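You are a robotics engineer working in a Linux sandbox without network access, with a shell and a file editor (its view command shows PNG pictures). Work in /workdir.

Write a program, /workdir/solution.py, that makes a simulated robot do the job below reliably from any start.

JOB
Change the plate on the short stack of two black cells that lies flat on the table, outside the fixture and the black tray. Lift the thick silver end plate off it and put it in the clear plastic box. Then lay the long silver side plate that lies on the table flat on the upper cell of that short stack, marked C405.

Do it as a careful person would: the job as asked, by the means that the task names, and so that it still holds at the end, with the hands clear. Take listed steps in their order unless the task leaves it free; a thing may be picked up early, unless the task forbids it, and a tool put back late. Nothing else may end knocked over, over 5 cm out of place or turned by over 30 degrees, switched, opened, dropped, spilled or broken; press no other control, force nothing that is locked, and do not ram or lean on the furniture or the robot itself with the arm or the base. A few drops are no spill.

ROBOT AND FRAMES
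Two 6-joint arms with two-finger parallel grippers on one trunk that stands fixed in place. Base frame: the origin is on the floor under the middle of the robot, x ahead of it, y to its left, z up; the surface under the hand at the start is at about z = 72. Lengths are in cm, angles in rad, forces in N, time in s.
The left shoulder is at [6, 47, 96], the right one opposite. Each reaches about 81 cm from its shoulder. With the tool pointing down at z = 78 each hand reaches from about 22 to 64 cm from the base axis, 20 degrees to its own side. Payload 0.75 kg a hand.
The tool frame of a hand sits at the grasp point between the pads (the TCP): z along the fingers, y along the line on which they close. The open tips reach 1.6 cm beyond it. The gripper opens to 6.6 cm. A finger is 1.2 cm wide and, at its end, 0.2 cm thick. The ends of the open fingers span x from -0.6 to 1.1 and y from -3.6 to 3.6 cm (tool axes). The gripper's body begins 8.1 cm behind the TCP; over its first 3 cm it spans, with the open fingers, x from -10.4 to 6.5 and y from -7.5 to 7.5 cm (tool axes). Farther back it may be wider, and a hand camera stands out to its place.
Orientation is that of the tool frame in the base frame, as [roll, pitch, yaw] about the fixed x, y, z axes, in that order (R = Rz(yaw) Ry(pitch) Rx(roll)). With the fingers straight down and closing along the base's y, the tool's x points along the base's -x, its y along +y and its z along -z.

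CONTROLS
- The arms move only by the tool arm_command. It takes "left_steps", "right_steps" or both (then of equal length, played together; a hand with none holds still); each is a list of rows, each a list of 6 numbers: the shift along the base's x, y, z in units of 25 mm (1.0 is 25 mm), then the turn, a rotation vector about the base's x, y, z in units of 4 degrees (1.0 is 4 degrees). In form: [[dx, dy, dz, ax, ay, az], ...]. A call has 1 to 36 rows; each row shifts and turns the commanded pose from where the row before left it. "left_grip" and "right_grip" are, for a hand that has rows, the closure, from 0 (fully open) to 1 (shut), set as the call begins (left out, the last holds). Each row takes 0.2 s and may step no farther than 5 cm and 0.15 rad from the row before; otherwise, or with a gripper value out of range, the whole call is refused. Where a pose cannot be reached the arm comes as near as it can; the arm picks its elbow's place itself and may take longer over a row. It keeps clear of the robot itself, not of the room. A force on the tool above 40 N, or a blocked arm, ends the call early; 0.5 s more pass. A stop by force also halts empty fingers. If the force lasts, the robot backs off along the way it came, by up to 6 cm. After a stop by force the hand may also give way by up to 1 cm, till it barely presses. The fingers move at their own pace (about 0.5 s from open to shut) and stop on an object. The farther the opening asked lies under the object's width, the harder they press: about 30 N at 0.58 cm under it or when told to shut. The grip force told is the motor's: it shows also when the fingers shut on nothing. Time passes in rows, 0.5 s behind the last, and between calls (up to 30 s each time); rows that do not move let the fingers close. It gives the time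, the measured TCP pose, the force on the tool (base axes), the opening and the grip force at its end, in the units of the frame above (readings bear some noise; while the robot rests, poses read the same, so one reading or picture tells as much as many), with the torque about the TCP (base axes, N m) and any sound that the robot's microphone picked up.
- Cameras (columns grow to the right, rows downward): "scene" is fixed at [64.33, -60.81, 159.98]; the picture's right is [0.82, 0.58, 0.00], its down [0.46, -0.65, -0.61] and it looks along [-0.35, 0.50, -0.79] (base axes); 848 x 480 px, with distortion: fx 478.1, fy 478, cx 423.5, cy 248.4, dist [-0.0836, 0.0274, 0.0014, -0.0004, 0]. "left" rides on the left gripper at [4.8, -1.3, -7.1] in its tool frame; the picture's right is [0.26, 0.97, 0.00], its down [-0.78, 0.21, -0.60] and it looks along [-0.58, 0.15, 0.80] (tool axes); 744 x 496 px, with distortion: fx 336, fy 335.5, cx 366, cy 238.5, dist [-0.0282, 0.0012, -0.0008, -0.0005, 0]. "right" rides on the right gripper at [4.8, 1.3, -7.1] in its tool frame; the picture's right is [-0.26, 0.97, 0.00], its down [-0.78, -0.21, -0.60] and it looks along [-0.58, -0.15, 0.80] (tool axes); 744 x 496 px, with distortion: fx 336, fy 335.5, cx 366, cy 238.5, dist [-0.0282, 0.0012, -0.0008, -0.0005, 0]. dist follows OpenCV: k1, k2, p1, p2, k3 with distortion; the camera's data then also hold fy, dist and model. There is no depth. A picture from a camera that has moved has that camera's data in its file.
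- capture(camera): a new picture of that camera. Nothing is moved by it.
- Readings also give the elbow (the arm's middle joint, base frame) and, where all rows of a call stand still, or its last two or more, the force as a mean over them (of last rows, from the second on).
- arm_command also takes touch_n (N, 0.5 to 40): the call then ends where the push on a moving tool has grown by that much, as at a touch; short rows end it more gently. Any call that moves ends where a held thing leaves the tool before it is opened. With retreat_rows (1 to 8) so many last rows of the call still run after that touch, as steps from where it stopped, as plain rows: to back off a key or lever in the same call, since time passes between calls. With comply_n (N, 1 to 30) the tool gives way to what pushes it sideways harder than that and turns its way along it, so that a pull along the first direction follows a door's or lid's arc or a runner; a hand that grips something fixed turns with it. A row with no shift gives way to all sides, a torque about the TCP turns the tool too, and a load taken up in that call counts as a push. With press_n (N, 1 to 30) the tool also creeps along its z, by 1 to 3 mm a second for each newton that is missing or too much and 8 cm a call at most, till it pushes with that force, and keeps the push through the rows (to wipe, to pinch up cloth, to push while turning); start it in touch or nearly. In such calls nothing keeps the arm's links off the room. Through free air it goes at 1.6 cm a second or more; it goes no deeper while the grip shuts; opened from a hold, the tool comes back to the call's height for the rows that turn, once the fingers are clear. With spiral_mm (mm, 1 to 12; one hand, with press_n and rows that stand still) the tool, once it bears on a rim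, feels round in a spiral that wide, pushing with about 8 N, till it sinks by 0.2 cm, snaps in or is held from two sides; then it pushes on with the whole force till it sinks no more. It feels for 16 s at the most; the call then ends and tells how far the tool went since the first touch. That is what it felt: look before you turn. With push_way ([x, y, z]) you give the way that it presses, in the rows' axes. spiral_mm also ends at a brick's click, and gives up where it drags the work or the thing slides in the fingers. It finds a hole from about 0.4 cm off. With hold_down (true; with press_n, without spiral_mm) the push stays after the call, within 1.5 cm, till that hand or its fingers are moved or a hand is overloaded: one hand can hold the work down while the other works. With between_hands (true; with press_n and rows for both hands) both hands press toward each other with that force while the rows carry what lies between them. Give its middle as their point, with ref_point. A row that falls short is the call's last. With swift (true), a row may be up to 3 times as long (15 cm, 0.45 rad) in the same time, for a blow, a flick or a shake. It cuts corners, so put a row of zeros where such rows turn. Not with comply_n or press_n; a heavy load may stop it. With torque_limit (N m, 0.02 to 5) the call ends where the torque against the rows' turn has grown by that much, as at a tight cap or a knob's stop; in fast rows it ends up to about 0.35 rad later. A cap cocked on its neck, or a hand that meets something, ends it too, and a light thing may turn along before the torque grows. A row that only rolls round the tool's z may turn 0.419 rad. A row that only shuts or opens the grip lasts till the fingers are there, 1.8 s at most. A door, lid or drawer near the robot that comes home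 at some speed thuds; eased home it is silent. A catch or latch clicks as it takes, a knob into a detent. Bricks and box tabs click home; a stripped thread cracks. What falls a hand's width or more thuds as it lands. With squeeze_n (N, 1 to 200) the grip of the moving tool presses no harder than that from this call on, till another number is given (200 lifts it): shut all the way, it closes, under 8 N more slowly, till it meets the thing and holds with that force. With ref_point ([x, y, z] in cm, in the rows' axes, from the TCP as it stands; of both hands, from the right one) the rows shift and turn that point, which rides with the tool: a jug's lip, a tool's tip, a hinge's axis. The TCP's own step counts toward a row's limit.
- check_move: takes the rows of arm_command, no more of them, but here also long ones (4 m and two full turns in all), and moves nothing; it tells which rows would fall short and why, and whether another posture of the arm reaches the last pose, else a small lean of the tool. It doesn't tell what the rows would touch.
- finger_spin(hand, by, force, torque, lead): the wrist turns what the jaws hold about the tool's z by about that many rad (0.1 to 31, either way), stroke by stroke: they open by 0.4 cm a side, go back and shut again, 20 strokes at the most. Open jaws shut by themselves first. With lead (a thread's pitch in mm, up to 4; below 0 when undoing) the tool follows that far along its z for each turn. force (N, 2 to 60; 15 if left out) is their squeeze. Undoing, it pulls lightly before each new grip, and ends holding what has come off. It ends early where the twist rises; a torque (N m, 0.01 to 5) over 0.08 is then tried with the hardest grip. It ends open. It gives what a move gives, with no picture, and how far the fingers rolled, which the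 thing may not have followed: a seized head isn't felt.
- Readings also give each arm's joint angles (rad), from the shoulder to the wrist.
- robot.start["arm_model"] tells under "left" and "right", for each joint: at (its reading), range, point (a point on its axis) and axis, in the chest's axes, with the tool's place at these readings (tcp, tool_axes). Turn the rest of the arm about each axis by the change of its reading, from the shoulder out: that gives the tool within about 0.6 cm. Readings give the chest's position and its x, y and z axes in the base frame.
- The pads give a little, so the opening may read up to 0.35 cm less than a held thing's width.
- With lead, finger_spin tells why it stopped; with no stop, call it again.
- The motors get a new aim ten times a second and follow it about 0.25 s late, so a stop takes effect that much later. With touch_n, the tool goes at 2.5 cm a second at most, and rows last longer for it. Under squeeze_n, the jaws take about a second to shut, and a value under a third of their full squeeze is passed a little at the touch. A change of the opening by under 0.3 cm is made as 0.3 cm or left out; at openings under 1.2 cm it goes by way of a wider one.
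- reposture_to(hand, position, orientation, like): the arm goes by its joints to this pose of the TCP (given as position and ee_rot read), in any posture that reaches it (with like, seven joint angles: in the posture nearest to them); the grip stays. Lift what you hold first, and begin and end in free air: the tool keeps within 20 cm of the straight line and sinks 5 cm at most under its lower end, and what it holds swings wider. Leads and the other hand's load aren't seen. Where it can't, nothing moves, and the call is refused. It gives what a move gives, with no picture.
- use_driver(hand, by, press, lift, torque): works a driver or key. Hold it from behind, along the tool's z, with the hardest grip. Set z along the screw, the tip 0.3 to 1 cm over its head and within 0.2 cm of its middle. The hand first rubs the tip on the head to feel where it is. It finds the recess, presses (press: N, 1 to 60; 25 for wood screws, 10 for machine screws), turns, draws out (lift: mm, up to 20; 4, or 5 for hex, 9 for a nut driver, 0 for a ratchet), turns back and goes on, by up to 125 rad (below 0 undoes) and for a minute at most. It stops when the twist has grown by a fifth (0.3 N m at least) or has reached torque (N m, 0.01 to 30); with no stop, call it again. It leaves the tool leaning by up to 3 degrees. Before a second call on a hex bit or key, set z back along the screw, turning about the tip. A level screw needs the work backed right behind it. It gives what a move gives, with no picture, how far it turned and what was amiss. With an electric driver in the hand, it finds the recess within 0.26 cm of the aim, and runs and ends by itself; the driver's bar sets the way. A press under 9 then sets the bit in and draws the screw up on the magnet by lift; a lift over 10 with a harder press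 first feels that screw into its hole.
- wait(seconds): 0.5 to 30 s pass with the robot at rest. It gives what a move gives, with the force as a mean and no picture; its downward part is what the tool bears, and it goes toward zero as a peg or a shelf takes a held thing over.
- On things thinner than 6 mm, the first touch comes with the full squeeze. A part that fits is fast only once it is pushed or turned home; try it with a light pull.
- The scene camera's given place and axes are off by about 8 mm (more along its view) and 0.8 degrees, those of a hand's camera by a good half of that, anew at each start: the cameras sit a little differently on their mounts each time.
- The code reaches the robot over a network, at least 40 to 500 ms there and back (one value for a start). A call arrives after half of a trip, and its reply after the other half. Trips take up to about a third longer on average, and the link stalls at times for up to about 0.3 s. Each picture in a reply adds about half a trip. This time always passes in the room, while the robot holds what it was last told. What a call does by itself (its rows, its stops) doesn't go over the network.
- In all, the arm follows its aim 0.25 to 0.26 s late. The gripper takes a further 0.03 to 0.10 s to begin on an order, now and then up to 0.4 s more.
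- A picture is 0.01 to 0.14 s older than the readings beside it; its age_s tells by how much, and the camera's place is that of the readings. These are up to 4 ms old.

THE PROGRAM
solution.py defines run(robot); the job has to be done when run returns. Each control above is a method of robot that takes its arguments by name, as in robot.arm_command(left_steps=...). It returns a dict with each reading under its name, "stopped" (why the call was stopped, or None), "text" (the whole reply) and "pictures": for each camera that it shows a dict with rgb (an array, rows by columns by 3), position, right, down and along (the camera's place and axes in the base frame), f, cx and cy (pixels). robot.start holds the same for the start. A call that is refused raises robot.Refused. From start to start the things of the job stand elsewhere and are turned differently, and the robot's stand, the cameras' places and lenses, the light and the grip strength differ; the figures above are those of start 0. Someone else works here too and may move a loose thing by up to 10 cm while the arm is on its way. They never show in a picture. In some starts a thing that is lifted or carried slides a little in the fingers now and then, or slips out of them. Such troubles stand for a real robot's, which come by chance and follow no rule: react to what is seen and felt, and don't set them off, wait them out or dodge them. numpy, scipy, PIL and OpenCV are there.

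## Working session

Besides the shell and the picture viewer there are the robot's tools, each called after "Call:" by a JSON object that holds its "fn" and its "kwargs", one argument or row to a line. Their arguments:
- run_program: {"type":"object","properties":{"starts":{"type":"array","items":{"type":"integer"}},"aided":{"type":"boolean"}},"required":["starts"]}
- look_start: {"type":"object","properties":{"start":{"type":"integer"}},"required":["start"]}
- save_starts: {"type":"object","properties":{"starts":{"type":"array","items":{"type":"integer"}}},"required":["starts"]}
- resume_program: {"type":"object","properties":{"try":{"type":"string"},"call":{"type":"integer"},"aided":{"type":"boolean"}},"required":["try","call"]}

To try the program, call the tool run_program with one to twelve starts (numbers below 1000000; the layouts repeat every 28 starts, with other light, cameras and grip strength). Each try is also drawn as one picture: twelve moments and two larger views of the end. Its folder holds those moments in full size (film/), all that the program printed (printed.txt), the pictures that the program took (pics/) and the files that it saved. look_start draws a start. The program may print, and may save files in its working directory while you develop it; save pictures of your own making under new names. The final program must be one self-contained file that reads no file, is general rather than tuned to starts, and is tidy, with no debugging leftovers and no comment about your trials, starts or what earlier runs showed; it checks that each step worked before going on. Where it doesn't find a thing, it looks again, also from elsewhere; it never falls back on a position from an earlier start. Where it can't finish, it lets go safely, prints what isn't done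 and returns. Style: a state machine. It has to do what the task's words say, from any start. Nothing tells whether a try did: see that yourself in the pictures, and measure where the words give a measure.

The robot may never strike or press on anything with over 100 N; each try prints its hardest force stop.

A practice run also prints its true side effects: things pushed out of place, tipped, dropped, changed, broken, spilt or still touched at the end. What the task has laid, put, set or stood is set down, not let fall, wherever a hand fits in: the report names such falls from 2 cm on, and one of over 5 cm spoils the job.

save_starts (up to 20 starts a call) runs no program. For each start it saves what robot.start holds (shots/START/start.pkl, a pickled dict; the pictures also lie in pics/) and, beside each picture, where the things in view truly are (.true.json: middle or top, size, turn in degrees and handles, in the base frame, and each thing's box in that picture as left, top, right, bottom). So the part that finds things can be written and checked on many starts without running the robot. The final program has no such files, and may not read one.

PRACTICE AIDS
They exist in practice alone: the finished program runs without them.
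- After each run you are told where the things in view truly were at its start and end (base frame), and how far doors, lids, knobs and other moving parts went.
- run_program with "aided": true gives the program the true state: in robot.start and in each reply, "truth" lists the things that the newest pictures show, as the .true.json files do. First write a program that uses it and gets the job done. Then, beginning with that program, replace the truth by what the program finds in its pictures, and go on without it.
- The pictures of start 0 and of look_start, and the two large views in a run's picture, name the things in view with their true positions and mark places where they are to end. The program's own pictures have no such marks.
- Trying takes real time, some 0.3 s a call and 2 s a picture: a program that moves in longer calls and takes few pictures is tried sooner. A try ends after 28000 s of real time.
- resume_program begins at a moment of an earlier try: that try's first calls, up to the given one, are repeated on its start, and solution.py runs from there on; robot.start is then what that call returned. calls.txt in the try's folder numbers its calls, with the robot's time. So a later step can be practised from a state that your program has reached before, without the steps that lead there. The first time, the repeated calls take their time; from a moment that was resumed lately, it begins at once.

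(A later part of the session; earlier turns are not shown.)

```bash
cd /workdir; cat src/f_job.py
```

```text
# ---------------------------------------------------------------- the job

STACK_TOP = TABLE + STACK.size[2]
BOX_FLOOR = TABLE + 0.4
BUTTON_TOP = TABLE + 8
WORK_AREA = (22, 76, -52, 50)
LOOKOUT_AREA = (34, 62, -40, 36)
CONSOLE_AREA = (30, 75, 25, 62)
LOOKOUTS = {END_PLATE: (50, -3), STACK: (54, -3), BOX: (40, -26), SIDE_PLATE: (46, 22)}  # where a search begins
WEAK, FAIR, GOOD, SURE = 0.32, 0.365, 0.41, 0.5  # match qualities
ATTEMPTS, VISITS = 14, 40  # how many setbacks are borne, and how often a state may come round


def spots_on(thing, rows):
    """Rows of (x, y, z, yaw, cost) in a thing's frame, as spots in the base frame."""
    rows = np.array(rows)
    return np.c_[thing.world(rows[:, :3]), rows[:, 3] + thing.yaw, rows[:, 4]]


def apart(a, b):
    """The distance between two places, seen from above."""
    return length(a[..., :2] - b[..., :2])


def alike(thing, other, distance):
    return (other is not None and thing.leaning == other.leaning and apart(thing.position, other.position) < distance
            and abs(thing.position[2] - other.position[2]) < 5.5
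            and abs(wrap(thing.yaw - other.yaw, math.pi)) < (4 + 1.5 * distance) * DEG)


def best_of(matches, known, spread):
    """The most convincing match, if any. It takes less to confirm a thing's known place than to find it elsewhere."""
    def weight(match):
        return match.evidence * (1.25 if alike(match.thing, known, 3) else 0.9 if match.thing.leaning else 1)

    def credible(match):
        if alike(match.thing, known, 4.5):
            return match.quality > (FAIR if close else GOOD)
        return match.quality > SURE if close else match.quality > GOOD and match.share > 0.5

    close = spread is CLOSE_SPREAD
    matches = [m for m in matches if Rotation.from_matrix(m.turn).magnitude() < 11 * DEG]
    matches.sort(key=weight, reverse=True)
    faint = [m for m in matches[:1] if m.quality > WEAK and alike(m.thing, known, 4.5)
             and spread is SCENE_SPREAD and known.shape is not STACK]
    return next(itertools.chain(faint, filter(credible, matches)), None)


def along_sight(camera, point, z):
    """The point at a height that a camera sees in the same direction as the given one."""
    ray = point - camera.position
    return point + ray * (z - point[2]) / ray[2]


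class Job:
    """The state machine. Each state is a method that returns the next one."""

    def __init__(self, robot):
        self.robot = robot
        self.arms = [Arm(robot, "left"), Arm(robot, "right")]
        self.things = {}  # by shape, in the frame in which the scene camera sees them
        self.button = None
        self.shape = self.leg = self.launch = self.stops = None
        self.fallen = set()  # the shapes that have fallen from the hand and haven't been set down since
        self.failures = []  # the state and the leg of each setback

    def run(self):
        state, visits = self.survey, Counter()
        while state:
            visits[state] += 1
            try:
                if visits[state] > VISITS:
                    raise Setback("the job isn't getting on")
                state = state()
            except Setback as setback:
                print(f"Setback: {setback}.")
                self.failures.append((state, self.leg))
                state = self.recover if len(self.failures) <= ATTEMPTS + 2 else self.give_up

    def doubts(self, state):
        """How far to doubt a height at which a state keeps failing, from 0 to 3."""
        return min(3, sum(failed == state for failed, _ in self.failures))

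    # ---- seeing

    def scene_view(self):
        view = View(self.robot.capture(camera="scene")["pictures"]["scene"])
        return view.without([body for arm in self.arms for body in arm.bodies()], 4)

    def hand_view(self, arm):
        """A picture from an open hand; the fingers in it show how the camera sits on its mount."""
        view = View(self.robot.capture(camera=arm.side)["pictures"][arm.side], arm.tcp)
        view.camera.position += arm.shift
        view.camera = view.camera.turned(arm.R @ arm.R_read.T)
        fingers = Matcher(view, Thing(OPEN_FINGERS, arm.tcp, arm.R), MOUNT_SPREAD).best(2000)
        if fingers.quality > SURE + 0.1:
            arm.mount = (arm.tcp - fingers.thing.position) @ arm.R
        view.camera.position += arm.R @ arm.mount
        return view.without(arm.fingers(), 14)

    def regions(self, shape, area):
        """The parts of an area in which a shape could be, each with the height at which it would lie."""
        regions = [(overlap(area, WORK_AREA), TABLE)]
        if shape in HANDLING:
            stack = self.things.get(STACK)
            regions.append((overlap(area, around(stack.position, 10) if stack else WORK_AREA), STACK_TOP))
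        return [(area, z) for area, z in regions if (area[::2] < area[1::2]).all()]

    def level(self, thing):
        """The height of what a thing lies on."""
        if thing.shape in (STACK, BOX):
            return TABLE
        if thing.position[2] > (TABLE + STACK_TOP) / 2:
            return STACK_TOP
        return BOX_FLOOR if BOX in self.things and self.in_box(thing) else TABLE

    def match(self, view, shape, spread, area=None):
        """Where a view shows a shape: at its last known place, unless it fits clearly better elsewhere."""
        known, eye = self.things.get(shape), view.camera.position
        for other in self.things.values():
            behind = known and length(other.middle - eye) > length(known.middle - eye) - 3
            if other.shape not in (shape, BOX) and not (behind and (other.shape is STACK or spread is CLOSE_SPREAD)):
                view = view.without([other.world(other.shape.corners)], 2)
        if shape is STACK and known:
            unmoved = Matcher(view, known, spread / 4).best(600)
            if unmoved.quality > SURE or unmoved.share < 0.6:
                return unmoved if unmoved.share > 0.6 else None
        area = around(known.position, 13) if area is None else area
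        matches = [Matcher(view, known, LEANING_SPREAD if known.leaning else spread).best(3000)] if known else []
        matches += search(view, shape, self.regions(shape, area), spread)
        if spread is AFAR_SPREAD and shape in HANDLING:
            matches += search_leaning(view, shape, overlap(area, WORK_AREA))
        if shape is STACK and known:  # it has few edges, so it counts as moved only where it fits clearly better
            matches = [m for m in matches if m.quality > max(SURE, unmoved.quality + 0.05)] or [unmoved]
        return best_of(matches, known, spread)

    def notice(self, scene, shape, area=None):
        """Note where the scene camera sees a shape lie level; gives the quality of the match, or 0."""
        if shape in self.things and self.things[shape].leaning:
            return 0
        match = self.match(scene, shape, SCENE_SPREAD, area)
        if match:
            position = along_sight(scene.camera, match.thing.position, self.level(match.thing))
            self.things[shape] = Thing(shape, position, rz(match.thing.yaw))
        return match.quality if match else 0

    def inspect(self, arm, shape, spread, drift, area=None):
        """Measure a shape with a hand's camera; tells whether it is seen.

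        Up to `drift`, a difference from its known place is put down to the arm's readings, which are corrected.
        """
        match = self.match(self.hand_view(arm), shape, spread, area)
        if not match:
            return False
        seen, thing = match.thing, self.things.get(shape)
        if seen.leaning:
            self.things[shape] = seen
            return True
        if not alike(seen, thing, drift):
            thing = Thing(shape, np.r_[seen.position[:2], self.level(seen)], rz(seen.yaw))
        turn = rz(wrap(thing.yaw - seen.yaw, math.pi))
        if not arm.correct(thing.position + turn @ (arm.tcp - seen.position), turn @ match.turn @ arm.R):
            return False
        self.things[shape] = thing
        return True

    def look_from_above(self, place):
        """Hold the nearer hand high over a place on the table; gives its arm."""
        arm = self.arms[int(place[1] < -2)]
        span = place - arm.shoulder[:2]
        bearing = math.atan2(span[1], span[0])
        x, y, _ = arm.shoulder + max(length(span) - 19, 26) * unit(bearing)
        self.travel(arm, arm.within_reach(np.array([x, y, TABLE + 27, bearing, -12 * DEG, 0]), 53))
        return arm

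    def look_for(self, shape):
        """Search for a shape with the hands' cameras: round its last known place, then round its part of the table."""
        middles = [thing.position[:2] for thing in self.things.values() if thing.shape is shape] + [LOOKOUTS[shape]]
        ring = 13 * unit(len(self.failures) + np.array([3, 2, 4, 1, 5, 0]) * math.pi / 3)[:, :2]
        for place in [middle + offset for middle in middles for offset in [np.zeros(2), *ring]]:
            place = np.clip(place, LOOKOUT_AREA[::2], LOOKOUT_AREA[1::2])
            with contextlib.suppress(NoWay):
                if self.inspect(self.look_from_above(place), shape, AFAR_SPREAD, 0, around(place, 18)):
                    return
        raise Setback(f"the {shape.name} isn't to be seen")

    def find(self, scene, shape):
        """Locate a shape if it is new or has just been handled; otherwise only see whether it has been moved."""
        known, plate = shape in self.things, self.things.get(END_PLATE)
        if known and (self.notice(scene, shape) or shape is not self.shape):
            return
        beneath = shape is STACK and plate.position[2] == STACK_TOP
        if not self.notice(scene, shape, around(plate.position, 3) if beneath else WORK_AREA):
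            self.look_for(shape)
            self.notice(scene, shape)

    def check_load(self, scene):
        """Correct the arm's readings and the grip by where the scene camera sees the held part."""
        arm, grip = self.leg[:2]
        match = Matcher(scene, self.held(), CARRIED_SPREAD).best(4000)
        if match.quality > FAIR:
            seen = match.thing.world(grip[:3])
            sight, error = seen - scene.camera.position, seen - arm.pose[:3]
            error -= sight * (error @ sight) / (sight @ sight)  # the picture tells little about the distance
            arm.correct(arm.tcp + error * [1, 1, 0], arm.R)
            self.leg = self.leg._replace(grip=grip._replace(heading=arm.pose[3] - match.thing.yaw))

    def held(self, highest=np.inf):
        """The part as the hand holds it, or below that if it can't be so high."""
        x, y, z, yaw = held_spot(self.leg.arm.pose, self.leg.grip)
        return Thing(self.shape, [x, y, min(z, highest)], rz(yaw))

    # ---- moving

    def room(self, arm, load=None):
        """An arm's surroundings, for the empty hand or with a shape as its load."""
        obstacles = [TABLE_TOP, PLATFORM, TRUNK, Block((13, -28 * arm.outward, 200), (9, 20))]
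        obstacles += [obstacle_of(thing) for shape, thing in self.things.items() if shape is not load]
        if STACK in self.things:  # the fixture and its hoses stand behind the stack
            middle = self.things[STACK].position
            obstacles += [Block(middle + [51, -23, 130], (30, 40)), Block(middle + [44, -42, 7], (30, 40))]
        if self.button is not None:  # the console, and its row of controls
            obstacles += [Block(self.button + [2.5, 11, -2.5], (8.5, 19)), Block(self.button + [0, 11, 1.5], (4, 15))]
        return Room(arm, obstacles, HANDLING[load].reach if load else FREE_REACH)

    def park(self, arm):
        rest = np.r_[arm.shift + [13, 24 * arm.outward, TABLE + 32], -75 * DEG * arm.outward, 0, 0]
        if length(arm.pose[:3] - rest[:3]) > 5:
            self.go(arm, rest, 3)

    def go(self, arm, pose, tolerance):
        stops = self.room(arm).route(arm.pose, pose)
        if stops is None:
            raise NoWay(f"the {arm.side} arm has no clear way")
        for stop in stops[:-1]:
            arm.move(stop, 2)
        arm.move(pose, tolerance)

    def travel(self, arm, pose):
        """Move an empty hand, with the other one out of the way."""
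        for other in self.arms:
            if other is not arm:
                self.park(other)
        self.go(arm, pose, 1.5)

    def let_go(self, arm):
        arm.grip(arm.opening + 1.4)
        arm.follow(raised(arm.pose, 3), 3.5)
        arm.grip(FULL_OPENING)

    # ---- choosing

    def destinations(self):
        """Where the part is to end, and where on the table it may be set down on the way, to be taken anew."""
        stack, shifts = self.things[STACK], (-1.0, -0.5, 0, 0.5, 1.0)
        if self.shape is END_PLATE:
            goals = spots_on(self.things[BOX], [[x, 0, BOX_FLOOR - TABLE, yaw, (x / 3) ** 2]
                                                for x, yaw in grid(range(-2, 3), (0, math.pi))])
        else:
            goals = spots_on(stack, [[x, y, STACK.size[2], yaw * DEG + half, (yaw / 15) ** 2 + x * x + y * y]
                                     for x, y, yaw, half in grid(shifts, shifts, range(-40, 41, 5), (0, math.pi))])
        stages = grid(range(30, 59, 4), range(-8, 33, 4), [TABLE], np.arange(0, 360, 15) * DEG, [3])
        rooms = self.rooms()
        goals = rooms[0].resting(self.shape, goals)
        return np.r_[goals, onward(rooms, self.shape, stages, goals)]

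    def rooms(self):
        return [self.room(arm, self.shape) for arm in self.arms]

    def options(self):
        """Lists of legs that could come next: the usual ones, then those that draw the part out of a tight place."""
        shape, part, rooms, spots = self.shape, self.things[self.shape], self.rooms(), self.destinations()
        if part.leaning:
            yield legs(rooms, part, onward(rooms, shape, downhill(part), spots), False)
            return
        usual = legs(rooms, part, spots, True)
        if shape is END_PLATE and self.level(part) == STACK_TOP:
            usual += legs(rooms, part, onward(rooms, shape, slides(part.spot, 6.5) + [0, 0, 0, 0, 1], spots), False)
        yield usual
        nearby = slides(part.spot, 19, 2)
        roomy, free = onward(rooms, shape, nearby, spots), rooms[0].sliding(part, nearby)
        yield legs(rooms, part, rooms[0].sliding(part, roomy), False)
        if len(roomy) and self.level(part) == TABLE:
            gain = apart(part.position, roomy).min() - apart(free[:, None], roomy).min(1)
            yield legs(rooms, part, costlier(free, np.where(gain > 1.5, -gain, np.inf)), False)

    def passable(self, leg):
        """Whether there is a clear way for the hand to the part, and for the part to its spot."""
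        arm, grip, pick = leg[:3]
        room = self.room(arm, self.shape)
        if leg.carried:
            clear = room.carry_route(self.shape, grip, room.launch(self.shape, grip, pick), leg.spot)
        else:
            clear = room.way_cost([pick, hand_pose(leg.spot, grip)], None)[1]
        return bool(clear and self.room(arm).route(self.viewpoint(leg), self.hovering(leg)))

    def plan(self):
        """Choose the arm, the grip and the spot for the part's next move; tells whether it starts as it did before."""
        def cost(leg):
            failures = sum(same_start(leg, failed) for _, failed in self.failures)
            return leg.cost - same_start(leg, self.leg) + 0.7 * failures

        for leg in (leg for options in self.options() for leg in sorted(options, key=cost)[:25]):
            if self.passable(leg):
                kept, self.leg = same_start(leg, self.leg), leg
                return kept
        raise Setback(f"there is no safe way to move the {self.shape.name}")

    def reroute(self, first):
        """Choose the spot for the part in the hand, and the stops on the way there from a pose."""
        leg, room, spots = self.leg, self.room(self.leg.arm, self.shape), self.destinations()
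        change = apart(spots, leg.spot) / 15 + abs(wrap(spots[:, 3] - leg.spot[3])) / 2
        costs = room.place_costs(spots, leg.grip)[:, 0] + change
        for i in np.argsort(costs)[:min(12, np.isfinite(costs).sum())]:
            self.leg, self.stops = leg._replace(spot=spots[i]), room.carry_route(self.shape, leg.grip, first, spots[i])
            if self.stops:
                return
        raise Setback(f"there is no clear way for the {self.shape.name}")

    def hovering(self, leg):
        return self.room(leg.arm).over(leg.pick, 4.5, self.things[self.shape].normal)

    def viewpoint(self, leg):
        """A pose, headed about as for the grip, from which the hand's camera sees all of the part."""
        thing = self.things[self.shape]
        farther, turn, lean = grid((0, 4, 8, 14), np.arange(-60, 61, 15) * DEG, np.arange(0, 41, 10) * DEG).T
        poses = np.c_[np.zeros((len(lean), 3)), leg.pick[3] + turn, lean, 0 * lean]
        distance = 10 + 0.9 * thing.shape.size[0] + farther
        focus = LENS + distance[:, None] * SIGHT - TIP
        poses[:, :3] = thing.position - np.einsum("nij,nj->ni", orientation(poses), focus)
        room = self.room(leg.arm)
        cost = room.pose_cost(poses, FREE_REACH - 1.5) + 16 * np.maximum(1 - room.hand_gap(poses) / 7, 0) ** 2
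        return poses[np.argmin(cost + farther / 15 + turn ** 2 + 2 * lean ** 2)]

    # ---- what is done

    def in_box(self, thing):
        inside = self.things[BOX].local(thing.position)
        return abs(inside[0]) < 10 and abs(inside[1]) < 7 and inside[2] < 3

    def boxed(self):
        return END_PLATE in self.things and BOX in self.things and self.in_box(self.things[END_PLATE])

    def laid(self):
        plate, stack = self.things.get(SIDE_PLATE), self.things.get(STACK)
        return bool(plate and stack) and apart(plate.position, stack.position) < 2.2 and plate.position[2] == STACK_TOP

    # ---- states

    def survey(self):
        """With both hands out of the way, find the things of the job and the console beside them."""
        for arm in self.arms:
            self.park(arm)
        scene = self.scene_view()
        for shape in (END_PLATE, STACK, BOX, SIDE_PLATE):
            self.find(scene, shape)
        if self.button is None:
            self.button = red_button(scene, CONSOLE_AREA, BUTTON_TOP)
        if self.button is None:
            self.button = red_button(self.hand_view(self.look_from_above((52, 44))), CONSOLE_AREA, BUTTON_TOP)
        return self.choose

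    def choose(self):
        self.shape = END_PLATE if not self.boxed() else SIDE_PLATE if not self.laid() else None
        if self.shape is None:
            return self.finish
        self.leg = None
        self.plan()
        return self.approach

    def approach(self):
        """Look at the part from a little way off, with the hand that is to take it."""
        for _ in range(4):
            arm, part = self.leg.arm, self.things[self.shape]
            self.travel(arm, self.viewpoint(self.leg))
            self.notice(self.scene_view(), self.shape)
            if alike(part, self.things[self.shape], 3) and not self.inspect(arm, self.shape, AFAR_SPREAD, 4.5):
                raise Setback(f"the {self.shape.name} isn't where it was")
            self.plan()
            if self.leg.arm is arm and alike(part, self.things[self.shape], 3):
                return self.hover
        raise Setback(f"the {self.shape.name} can't be approached")

    def hover(self):
        """Hold the fingers over the grip, and correct their place by close looks."""
        arm = self.leg.arm
        for _ in range(4):
            part = self.things[self.shape]
            self.go(arm, self.hovering(self.leg), 0.6)
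            way = part.position - arm.tcp
            if not self.inspect(arm, self.shape, CLOSE_SPREAD, 3.5) or not alike(part, self.things[self.shape], 3):
                raise Setback(f"the {self.shape.name} isn't under the hand")
            kept = self.plan()
            if self.leg.arm is not arm:
                return self.approach
            if kept and length(self.things[self.shape].position - arm.tcp - way) < 1.2:
                return self.grasp
        raise Setback(f"the hand doesn't settle over the {self.shape.name}")

    def grasp(self):
        (arm, grip, pick), part = self.leg[:3], self.things[self.shape]
        arm.grip(grip.width + 3)
        arm.move(raised(pick, 2.8, part.normal), 0.25)
        above = arm.lower(pick, part.normal)
        if above > 0.8 + 0.3 * self.doubts(self.grasp):
            raise Setback("the fingers landed on something")
        arm.grip(0)
        if not max(EMPTY, grip.width - 0.4) < arm.opening < grip.width + 0.4:
            raise Setback(f"the fingers missed the {self.shape.name}")
        self.leg = self.leg._replace(grip=grip._replace(z=grip.z + above))
        if not part.leaning:
            self.things[self.shape] = self.held()
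        if self.notice(self.scene_view(), self.shape) > SURE and not alike(self.things[self.shape], self.held(), 3.5):
            raise Setback(f"the fingers hold the {self.shape.name} in the wrong place")
        arm.loaded = True
        if not self.leg.carried:
            return self.flatten if part.leaning else self.draw
        self.launch = self.room(arm, self.shape).launch(self.shape, self.leg.grip, np.r_[arm.pose[:3], pick[3:]])
        self.reroute(self.launch)
        return self.lift

    def flatten(self):
        """Draw a leaning part off its support and lay it on the table."""
        arm, place = self.leg.arm, hand_pose(self.leg.spot, self.leg.grip)
        arm.follow(np.r_[place[:2], arm.pose[2:]], 1.5)
        arm.follow(raised(place, 1.5))
        arm.lower(place)
        return self.release

    def draw(self):
        """Shift a part that lies out of reach for lifting to where it can be lifted."""
        arm, place = self.leg.arm, hand_pose(self.leg.spot, self.leg.grip)
        arm.follow(raised(place, 1.5))
        if not arm.is_at(place, 1):
            arm.follow(place)
        return self.release

    def lift(self):
        self.leg.arm.take_up(3)
        self.leg.arm.follow(self.launch, HANDLING[self.shape].slack - 3)
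        return self.carry

    def carry(self):
        for stop in self.stops:
            self.leg.arm.move(stop, 1.2)
            if apart(stop, self.stops[-1]) < 6:
                return self.aim

    def aim(self):
        """From over the spot, see where the part and the things round it really are."""
        arm, scene = self.leg.arm, self.scene_view()
        self.check_load(scene)
        self.things[self.shape] = self.held()
        target = self.things[BOX if self.shape is END_PLATE else STACK]
        self.notice(scene, target.shape)
        self.reroute(arm.pose)
        still = alike(target, self.things[target.shape], 1.5)
        return self.set_down if still and apart(arm.pose, self.stops[-1]) < 10 else self.carry

    def set_down(self):
        arm, place = self.leg.arm, hand_pose(self.leg.spot, self.leg.grip)
        for stop in self.stops:
            arm.move(stop, 0.5)
        if arm.lower(place) > 1.8 + 0.5 * self.doubts(self.set_down):
            arm.follow(raised(arm.pose, 3), HANDLING[self.shape].slack)
            raise Setback(f"the {self.shape.name} met something on the way down")
        return self.release

    def release(self):
        self.things[self.shape] = self.held(self.leg.spot[2])
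        self.fallen.discard(self.shape)
        self.let_go(self.leg.arm)
        return self.survey

    def recover(self):
        """Go on with a part that has left its place; otherwise let go and begin again from a fresh look."""
        state, patient = self.failures[-1][0], len(self.failures) < ATTEMPTS
        for arm in self.arms:
            if arm.loaded and patient and state in (self.lift, self.carry, self.aim, self.set_down):
                return self.lift if state == self.lift else self.aim
            if arm.loaded:
                arm.lower(np.r_[arm.pose[:2], TABLE, arm.pose[3:]])
            if arm.closure == 1:
                self.things[self.shape] = self.held(STACK_TOP)
                if self.held().position[2] > self.leg.spot[2] + 1.5:
                    self.fallen.add(self.shape)
            if arm.closure > 0:
                self.let_go(arm)
        return self.survey if patient else self.give_up

    def finish(self):
        for arm in self.arms:
            self.park(arm)
        print("The end plate is in the box and the side plate lies on the stack.")
        for shape in self.fallen:
            print(f"Not done as asked: the {shape.name} slipped and fell into its place instead of being set down.")

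    def give_up(self):
        for arm in self.arms:
            with contextlib.suppress(Setback):
                if arm.closure > 0:
                    self.let_go(arm)
                self.park(arm)
        if not self.boxed():
            print("Not done: the end plate isn't in the box.")
        if not self.laid():
            print("Not done: the side plate isn't laid on the stack.")


def run(robot):
    Job(robot).run()
```

```bash
cd /workdir; cat src/d_arm.py; cat dev/z1.py; cat dev/p1.py
```

```text
# ---------------------------------------------------------------- arms

TIP = np.array([0.9, 0.0, 1.6])
LENS = np.array([4.8, 0.0, -7.1])
SIGHT = np.array([-0.42, 0.0, 0.91])  # a line of sight that passes between the open fingers
DOWN = np.diag([-1.0, 1.0, -1.0])
FINGER = np.array([[-0.1, 0.0, 1.7], [1.1, 0.0, 1.7], [-0.1, 0.25, 1.7], [1.1, 0.25, 1.7],
                   [-2.7, 0.5, -4.3], [2.9, 0.5, -4.3], [-2.7, 2.8, -4.3], [2.9, 2.8, -4.3],
                   [2.7, 0.4, -3.2], [2.7, 2.6, -3.2], [-2.0, 0.7, -7.0], [2.0, 0.7, -7.0], [2.0, 2.8, -7.0]])
HAND = np.array(  # balls (x, y, z, radius) in the tool frame: fingers, camera, rail, motor, bracket, wrist
    [[0, y, -2.2, 1.2] for y in (-3, 3)] + [[x, y, -4.6, 1.4] for x in (-1.5, 1.5) for y in (-3.4, 3.4)]
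    + [[5.3, y, -7.8, 1.2] for y in (-1.3, 1.3)]
    + [[x, y, -8.2, 1.2] for x in (-0.8, 0.8) for y in (-6.3, -3.5, 3.5, 6.3)] + [[-1.5, 0, -11, 3]]
    + [[x, y, -11.2, 2.3] for x in (-7.5, -10.2) for y in (-1.1, 1.1)] + [[0, 0, z, 4.2] for z in (-15.5, -18, -21)])
LIMB_RADIUS = 3.3
FULL_OPENING = 6.6
EMPTY = 0.07  # shut fingers read less than this with nothing between them
FREE_REACH = 56.8  # of the wrist from the shoulder; beyond it the joints' friction may read as a collision
OVERSTRETCH = 2.0  # how far beyond a limit of reach an arm may go where nothing else will do

Posture = namedtuple("Posture", "elbow wrist bearing reach shoulder_lift forearm_roll wrist_bend hand_roll")


def orientation(poses):
    """The tool's axes at hand poses."""
    heading, lean, roll = poses[..., 3], poses[..., 4, None], poses[..., 5, None]
    ahead, left = unit(heading), unit(heading + math.pi / 2)
    down = np.sin(lean) * ahead - np.cos(lean) * UP
    return np.stack([-np.cos(lean) * ahead - np.sin(lean) * UP, np.cos(roll) * left - np.sin(roll) * down,
                     np.sin(roll) * left + np.cos(roll) * down], -1)


def pose_of(tips, R):
    """The hand poses with these fingertips and tool axes."""
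    angles = Rotation.from_matrix((R @ DOWN).reshape(-1, 3, 3)).as_euler("ZYX") * [1, -1, 1]
    return np.concatenate([tips, angles.reshape(tips.shape)], -1)


class Arm:
    """One arm: where it is, which poses it can take, and its moves."""

    def __init__(self, robot, side):
        self.robot, self.side = robot, side
        self.outward = 1 if side == "left" else -1
        model = robot.start["arm_model"][side]
        _, shoulder, _, elbow, _, wrist, _ = np.array(model["point"])
        self.shoulder = shoulder + robot.start["chest position"]
        self.upper, self.fore, self.hand = length(np.array([elbow - shoulder, wrist - elbow, model["tcp"] - wrist]))
        self.shift, self.twist = np.zeros(3), np.eye(3)  # how the hand really stands from its reading
        self.mount = np.zeros(3)  # how its camera really sits from its given place, in tool axes
        self.closure, self.loaded = 0.0, False
        self.read(robot.start)

    def read(self, reply):
        self.tcp = self.shift + reply[self.side + "_position"]
        self.R_read = Rotation.from_euler("xyz", reply[self.side + "_ee_rot"]).as_matrix()
        self.opening = reply[self.side + "_grip_width"]
        self.push = reply[self.side + "_ft_force"][2]

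    def correct(self, tcp, R):
        """Take this for the tool's true pose and allow for it in later readings; tells whether it is credible."""
        shift, twist = self.shift + tcp - self.tcp, self.R_read.T @ R
        if length(shift[:2]) > 7 or abs(shift[2]) > 2.6 or Rotation.from_matrix(twist).magnitude() > 10 * DEG:
            return False
        self.tcp, self.shoulder, self.shift, self.twist = tcp, self.shoulder + shift - self.shift, shift, twist
        return True

    @property
    def R(self):
        return self.R_read @ self.twist

    @property
    def pose(self):
        return pose_of(self.tcp + self.R @ TIP, self.R)

    def posture(self, poses):
        R = orientation(poses)
        R_read = R @ self.twist.T
        fingers, closing = R_read[..., 2], R_read[..., 1]
        wrist = poses[..., :3] - R @ TIP - self.hand * fingers
        span = wrist - self.shoulder
        reach, bearing = length(span), np.arctan2(span[..., 1], span[..., 0])
        fold = (self.upper ** 2 + reach ** 2 - self.fore ** 2) / (2 * self.upper * reach)
        lift = np.arcsin(span[..., 2] / reach) + np.arccos(np.clip(fold, -1, 1))
        elbow = self.shoulder + self.upper * turned(unit(lift)[..., [0, 2, 1]], bearing)
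        forearm = (wrist - elbow) / length(wrist - elbow)[..., None]
        left = unit(bearing + math.pi / 2)
        hinge = np.cross(forearm, fingers)
        return Posture(elbow, wrist, bearing, reach, lift,
                       np.arctan2(dot(fingers, left), dot(fingers, np.cross(left, forearm))),
                       np.arctan2(length(hinge), dot(forearm, fingers)),
                       np.arctan2(dot(np.cross(hinge, closing), fingers), dot(hinge, closing)))

    def ease(self, poses, reach):
        """How far each joint is from its limit: 0 at the limit, 1 or more with room to spare."""
        p = self.posture(poses)
        return np.stack([(reach + OVERSTRETCH - p.reach) / 5, (p.reach - 19) / 5,
                         (p.shoulder_lift - 11 * DEG) / (5 * DEG),
                         (p.wrist_bend - 14 * DEG) / (12 * DEG), (121 * DEG - p.wrist_bend) / (8 * DEG),
                         (160 * DEG - abs(p.forearm_roll)) / (25 * DEG), (168 * DEG - abs(p.hand_roll)) / (12 * DEG),
                         (115 * DEG - abs(p.bearing)) / (15 * DEG)], -1)

    def balls(self, poses):
        """Centres and radii of balls that cover the hand and the forearm."""
        R, p = orientation(poses), self.posture(poses)
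        hand = poses[..., None, :3] + (HAND[:, :3] - TIP) @ np.swapaxes(R, -1, -2)
        limb = p.wrist[..., None, :] + np.linspace(0.15, 1, 7)[:, None] * (p.elbow - p.wrist)[..., None, :]
        return np.concatenate([hand, limb], -2), np.r_[HAND[:, 3], [LIMB_RADIUS] * 7]

    def fingers(self):
        """The two fingers as convex bodies in the base frame."""
        return [(FINGER + [0, self.opening / 2, 0]) * [1, s, 1] @ self.R.T + self.tcp for s in (1, -1)]

    def bodies(self):
        """Convex bodies that cover the whole arm."""
        centres, radii = self.balls(self.pose)
        corners = grid((-1, 1), (-1, 1), (-1, 1)) * 0.85
        upper_arm = np.r_[centres[-1] + 4 * corners, self.shoulder + 4 * corners]
        return [c + r * corners for c, r in zip(centres, radii)] + [upper_arm] + self.fingers()

    def within_reach(self, pose, reach):
        """The pose, drawn level toward the shoulder until the wrist is no farther from it than `reach`."""
        p = self.posture(pose)
        height = p.wrist[2] - self.shoulder[2]
        excess = length(p.wrist[:2] - self.shoulder[:2]) - math.sqrt(max(reach ** 2 - height ** 2, 400))
        return pose - np.r_[max(excess, 0) * unit(p.bearing), 0, 0, 0]

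    def blend(self, first, last, count):
        """Poses from one to another: the wrist goes straight and the hand is never wound up."""
        ends, shares = np.array([first, last]), np.linspace(0, 1, count)[:, None]
        p = self.posture(ends)
        ends[:, 3] = p.bearing + wrap(ends[:, 3] - p.bearing)
        poses = ends[0] + shares * (ends[1] - ends[0])
        poses[:, :3] += p.wrist[0] + shares * (p.wrist[1] - p.wrist[0]) - self.posture(poses).wrist
        return poses

    def rows_to(self, pose):
        """Rows that lead from the measured pose to another: gentle at both ends, and slow at full stretch."""
        poses = self.blend(self.pose, pose, 200)
        way = np.r_[0, np.cumsum(length(np.diff(poses * [1, 1, 1, 28, 28, 28], axis=0)))]
        reaches, paces = ([48, 53.5], [2.6, 0.5]) if self.loaded else ([51, 55.5], [3.5, 0.5])
        pace = np.interp(self.posture(poses).reach, reaches, paces)
        pace = np.minimum(pace, 0.5 + np.sqrt(np.minimum(way, way[-1] - way)))
        times = np.r_[0, np.cumsum(np.diff(way) / pace[1:])]
        ticks = np.linspace(0, times[-1], math.ceil(times[-1] + 0.01) + 1)
        poses = np.stack([np.interp(ticks, times, column) for column in poses.T], 1)
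        R = orientation(poses)
        turns = Rotation.from_matrix(R[1:] @ np.swapaxes(R[:-1], 1, 2)).as_rotvec()
        return np.c_[np.diff(poses[:, :3] - R @ TIP, axis=0) / 2.5, turns / (4 * DEG)]

    def send(self, rows):
        """Play rows; tells why the robot stopped them, if it did."""
        for i in range(0, len(rows), 36):
            call = {self.side + "_steps": rows[i:i + 36].tolist(), self.side + "_grip": self.closure}
            try:
                reply = self.robot.arm_command(**call)
            except self.robot.Refused as refusal:
                raise Setback(f"a move was refused: {refusal}") from refusal
            self.read(reply)
            if self.loaded and self.opening < EMPTY:
                self.loaded = False
                raise Setback("the part slipped out of the fingers")
            if reply["stopped"]:
                return reply["stopped"]
        return None

    def take_up(self, slack):
        """Strain the soft joints upward by about as much as they give before the hand rises."""
        self.send(self.rows_to(raised(self.pose, slack)))

    def follow(self, pose, slack=0.0):
        """Head for a pose once, aiming higher by a slack; rows start from the measured pose, which makes up for sag."""
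        for _ in range(4):
            stopped = self.send(self.rows_to(self.within_reach(raised(pose, slack), self.posture(pose).reach)))
            if not stopped:
                return
            slack = 0.0
            if pose[2] > self.pose[2] - 1:  # a stop leaves the joints unstrained
                self.take_up(2.5 if self.loaded else 1.5)
        raise Setback(f"the {self.side} arm was {stopped}")

    def move(self, pose, tolerance):
        """Go to a pose and correct until the hand is there; being a little high does no harm."""
        for _ in range(6):
            self.follow(pose)
            if self.is_at(pose, tolerance):
                return

    def is_at(self, pose, tolerance):
        error = self.pose - pose
        error[3] = wrap(error[3])
        return (length(error[:2]) < tolerance and -0.4 - tolerance / 2 < error[2] < 1 + 2 * tolerance
                and length(error[3:]) < (1 + 3 * tolerance) * DEG)

    def lower(self, pose, up=UP):
        """Go down toward a pose until the hand bears on something; tells how far above it that was."""
        free_push, lost, above = None, 0.0, (self.pose - pose)[:3] @ up
        for _ in range(24):
            step = np.clip(above - 1.5, 0.6, 2.5)
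            start = self.pose if free_push is not None and lost else raised(pose, above, up)
            stopped = self.send(self.rows_to(raised(start, -step, up)))
            sunk = above - (self.pose - pose)[:3] @ up
            above -= sunk
            lost = 0.0 if sunk > step / 2 else lost + step - sunk
            if free_push is None and not lost:
                free_push = self.push
            pressing = free_push is not None and self.push > free_push + 14
            if stopped or pressing or above < -1.5 or lost > (0.35 if above < 0.6 else 3.5 if free_push is None else 2):
                break
        return above

    def grip(self, opening):
        """Set the fingers' opening and wait for them."""
        self.loaded = False
        self.closure = 1 - opening / FULL_OPENING
        for _ in range(3):
            if not self.send(np.zeros((4, 6))):  # a stop halts the fingers
                return

exec(open('/workdir/dev/s1.py').read().split("if __name__")[0])
def ps(p): return f'{p[:3].round(1)} {(np.r_[wrap(p[3]), p[4:]] / DEG).round()}'
def clear(job,th):
    keep=job.things.pop(th.shape); room=job.room(job.arms[0]); job.things[th.shape]=keep; P=th.world(grid(np.linspace(-.5,.5,15),np.linspace(-.5,.5,9),[0])*th.shape.size)+[0,0,1]
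    if th.shape is BOX: P=th.world(grid(np.linspace(-.5,.5,15),np.linspace(-.5,.5,9),[0])*[27,19,0])+[0,0,1]
    if BOX in job.things and th.shape is not BOX and job.in_box(th): return False
    return min(o.gap(P).min() for o in room.obstacles[1:] if not(th.position[2]>75 and o.top[2]<=STACK_TOP))>0.1
def scenario(kind,seed):
    r=np.random.default_rng(seed); d,T=shot(seed%28); job=Job(Fake(d)); job.things=dict(T); job.button=T[STACK].position+[-2.9,49.8,8]; S=T[STACK].position
    for _ in range(200):
        mv=r.uniform(4,10.5)*unit(r.uniform(0,7))
        if kind=='side': th=Thing(SIDE_PLATE,T[SIDE_PLATE].position+mv,rz(T[SIDE_PLATE].yaw+r.normal()*5*DEG)); job.shape=SIDE_PLATE
        if kind=='box': th=Thing(BOX,T[BOX].position+mv,rz(T[BOX].yaw+r.normal()*3*DEG)); job.shape=END_PLATE
        if kind=='efall': th=Thing(END_PLATE,S+[r.uniform(-24,-5),r.uniform(-15,12),0],rz(r.uniform(0,4))); job.shape=END_PLATE
        if kind=='sfall': th=Thing(SIDE_PLATE,S+[r.uniform(-22,4),r.uniform(5,28),0],rz(r.uniform(0,4))); job.shape=SIDE_PLATE
        if kind=='etop': th=Thing(END_PLATE,S+[r.uniform(-8,1),r.uniform(-5,5),9],rz(T[END_PLATE].yaw+r.uniform(-1,1))); job.shape=END_PLATE
        if kind=='stop': th=Thing(SIDE_PLATE,S+[r.uniform(-7,5),r.uniform(-2,5.5),9],rz(r.uniform(-.8,.8))); job.shape=SIDE_PLATE
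        if job.shape is SIDE_PLATE: job.things.pop(END_PLATE,0)
        if clear(job,th): break
    else: return None
    job.things[th.shape]=th
    for a in job.arms: a.twist=rot(r.normal(size=3)*[2.5,2.5,4]*DEG); a.shoulder=a.shoulder+r.normal(size=3)*[1.2,1.2,.5]
    return job,th
def solve(job):
    out=''
    for k in range(5):
        if (job.boxed() if job.shape is END_PLATE else job.laid()): return out
        job.leg=None
        try: job.plan()
        except Setback: return out+' NONE'
        l=job.leg; arm=l.arm; out+=f' {arm.side[0]}{"c" if l.carried else "d"}'
        rest=np.r_[13,24*arm.outward,TABLE+32,-75*DEG*arm.outward,0,0]
        if not job.room(arm).route(rest,job.viewpoint(l)): out+=' NOWAYIN'
        job.things[job.shape]=Thing(job.shape,l.spot[:3],rz(l.spot[3]))
        if not job.room(arm).route(raised(hand_pose(l.spot,l.grip),4)+np.r_[np.random.normal(size=3)*.4,np.random.normal(size=3)*1.5*DEG],rest): out+=' NOWAYOUT'
    return out+' LONG'
if __name__=='__main__':
  for kind in sys.argv[3:]:
    C=Counter()
    for seed in range(int(sys.argv[1]),int(sys.argv[2])):
        sc=scenario(kind,seed)
        if not sc: continue
        job,th=sc; t=time.time(); res=solve(job); C[res]+=1
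        if not res.islower() and res: print(kind,seed,'stack',job.things[STACK].position[:2].round(),th.position.round(1),round(th.yaw/DEG),res,'%.0fs'%(time.time()-t),flush=True)
    print(kind,dict(C),flush=True)
exec(open('/workdir/dev/s1.py').read().split("if __name__")[0])
np.set_printoptions(suppress=True,precision=1,linewidth=250)
def show(job):
    l=job.leg; g=l.grip; room=job.room(l.arm,job.shape); pl=hand_pose(l.spot,g); la=room.launch(job.shape,g,l.pick) if l.carried else pl; part=job.things[job.shape]
    rt=room.carry_route(job.shape,g,la,l.spot) if l.carried else [pl]; sl=held_spot(la,g)-held_spot(l.pick,g)
    ref=job.things[BOX] if job.shape is END_PLATE and l.spot[2]==BOX_FLOOR else job.things[STACK]
    return f'{l.arm.side[0]} c{l.cost:.1f} g({g.x:.1f},{g.y:.1f}) l{g.lean/DEG:.0f} sw{wrap(l.pick[3]-g.heading-part.yaw)/DEG:.0f} sl({sl[0]:.0f},{sl[1]:.0f},{sl[3]/DEG:.0f}) h{wrap(l.pick[3])/DEG:.0f}>{wrap(pl[3])/DEG:.0f} {ref.shape.name[0]}{l.spot[:3]-ref.position} gap{room.hand_gap(np.array([l.pick,pl]))} r{l.arm.posture(np.array([l.pick,la,pl])).reach} z{max(q[2] for q in rt):.0f}'
if __name__=='__main__':
  which=[SH[sys.argv[1].replace('_',' ')]]
  for s in map(int,sys.argv[2:] or range(28)):
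    d,T=shot(s); job=Job(Fake(d)); job.things=dict(T); job.button=T[STACK].position+[-2.9,49.8,8]
    for shape in which:
        t0=time.time(); out=f'{s:2d} {T[STACK].position[:2].round()}'; job.shape=shape
        if shape is SIDE_PLATE: del job.things[END_PLATE]
        for k in range(3):
            job.leg=None
            try: job.plan()
            except Setback as e: out+=' NONE'; break
            out+=' | '+show(job); l=job.leg; job.things[shape]=Thing(shape,l.spot[:3],rz(l.spot[3]))
            if (job.boxed() if shape is END_PLATE else job.laid()): break
        print(out,"%.1fs"%(time.time()-t0),flush=True)
```

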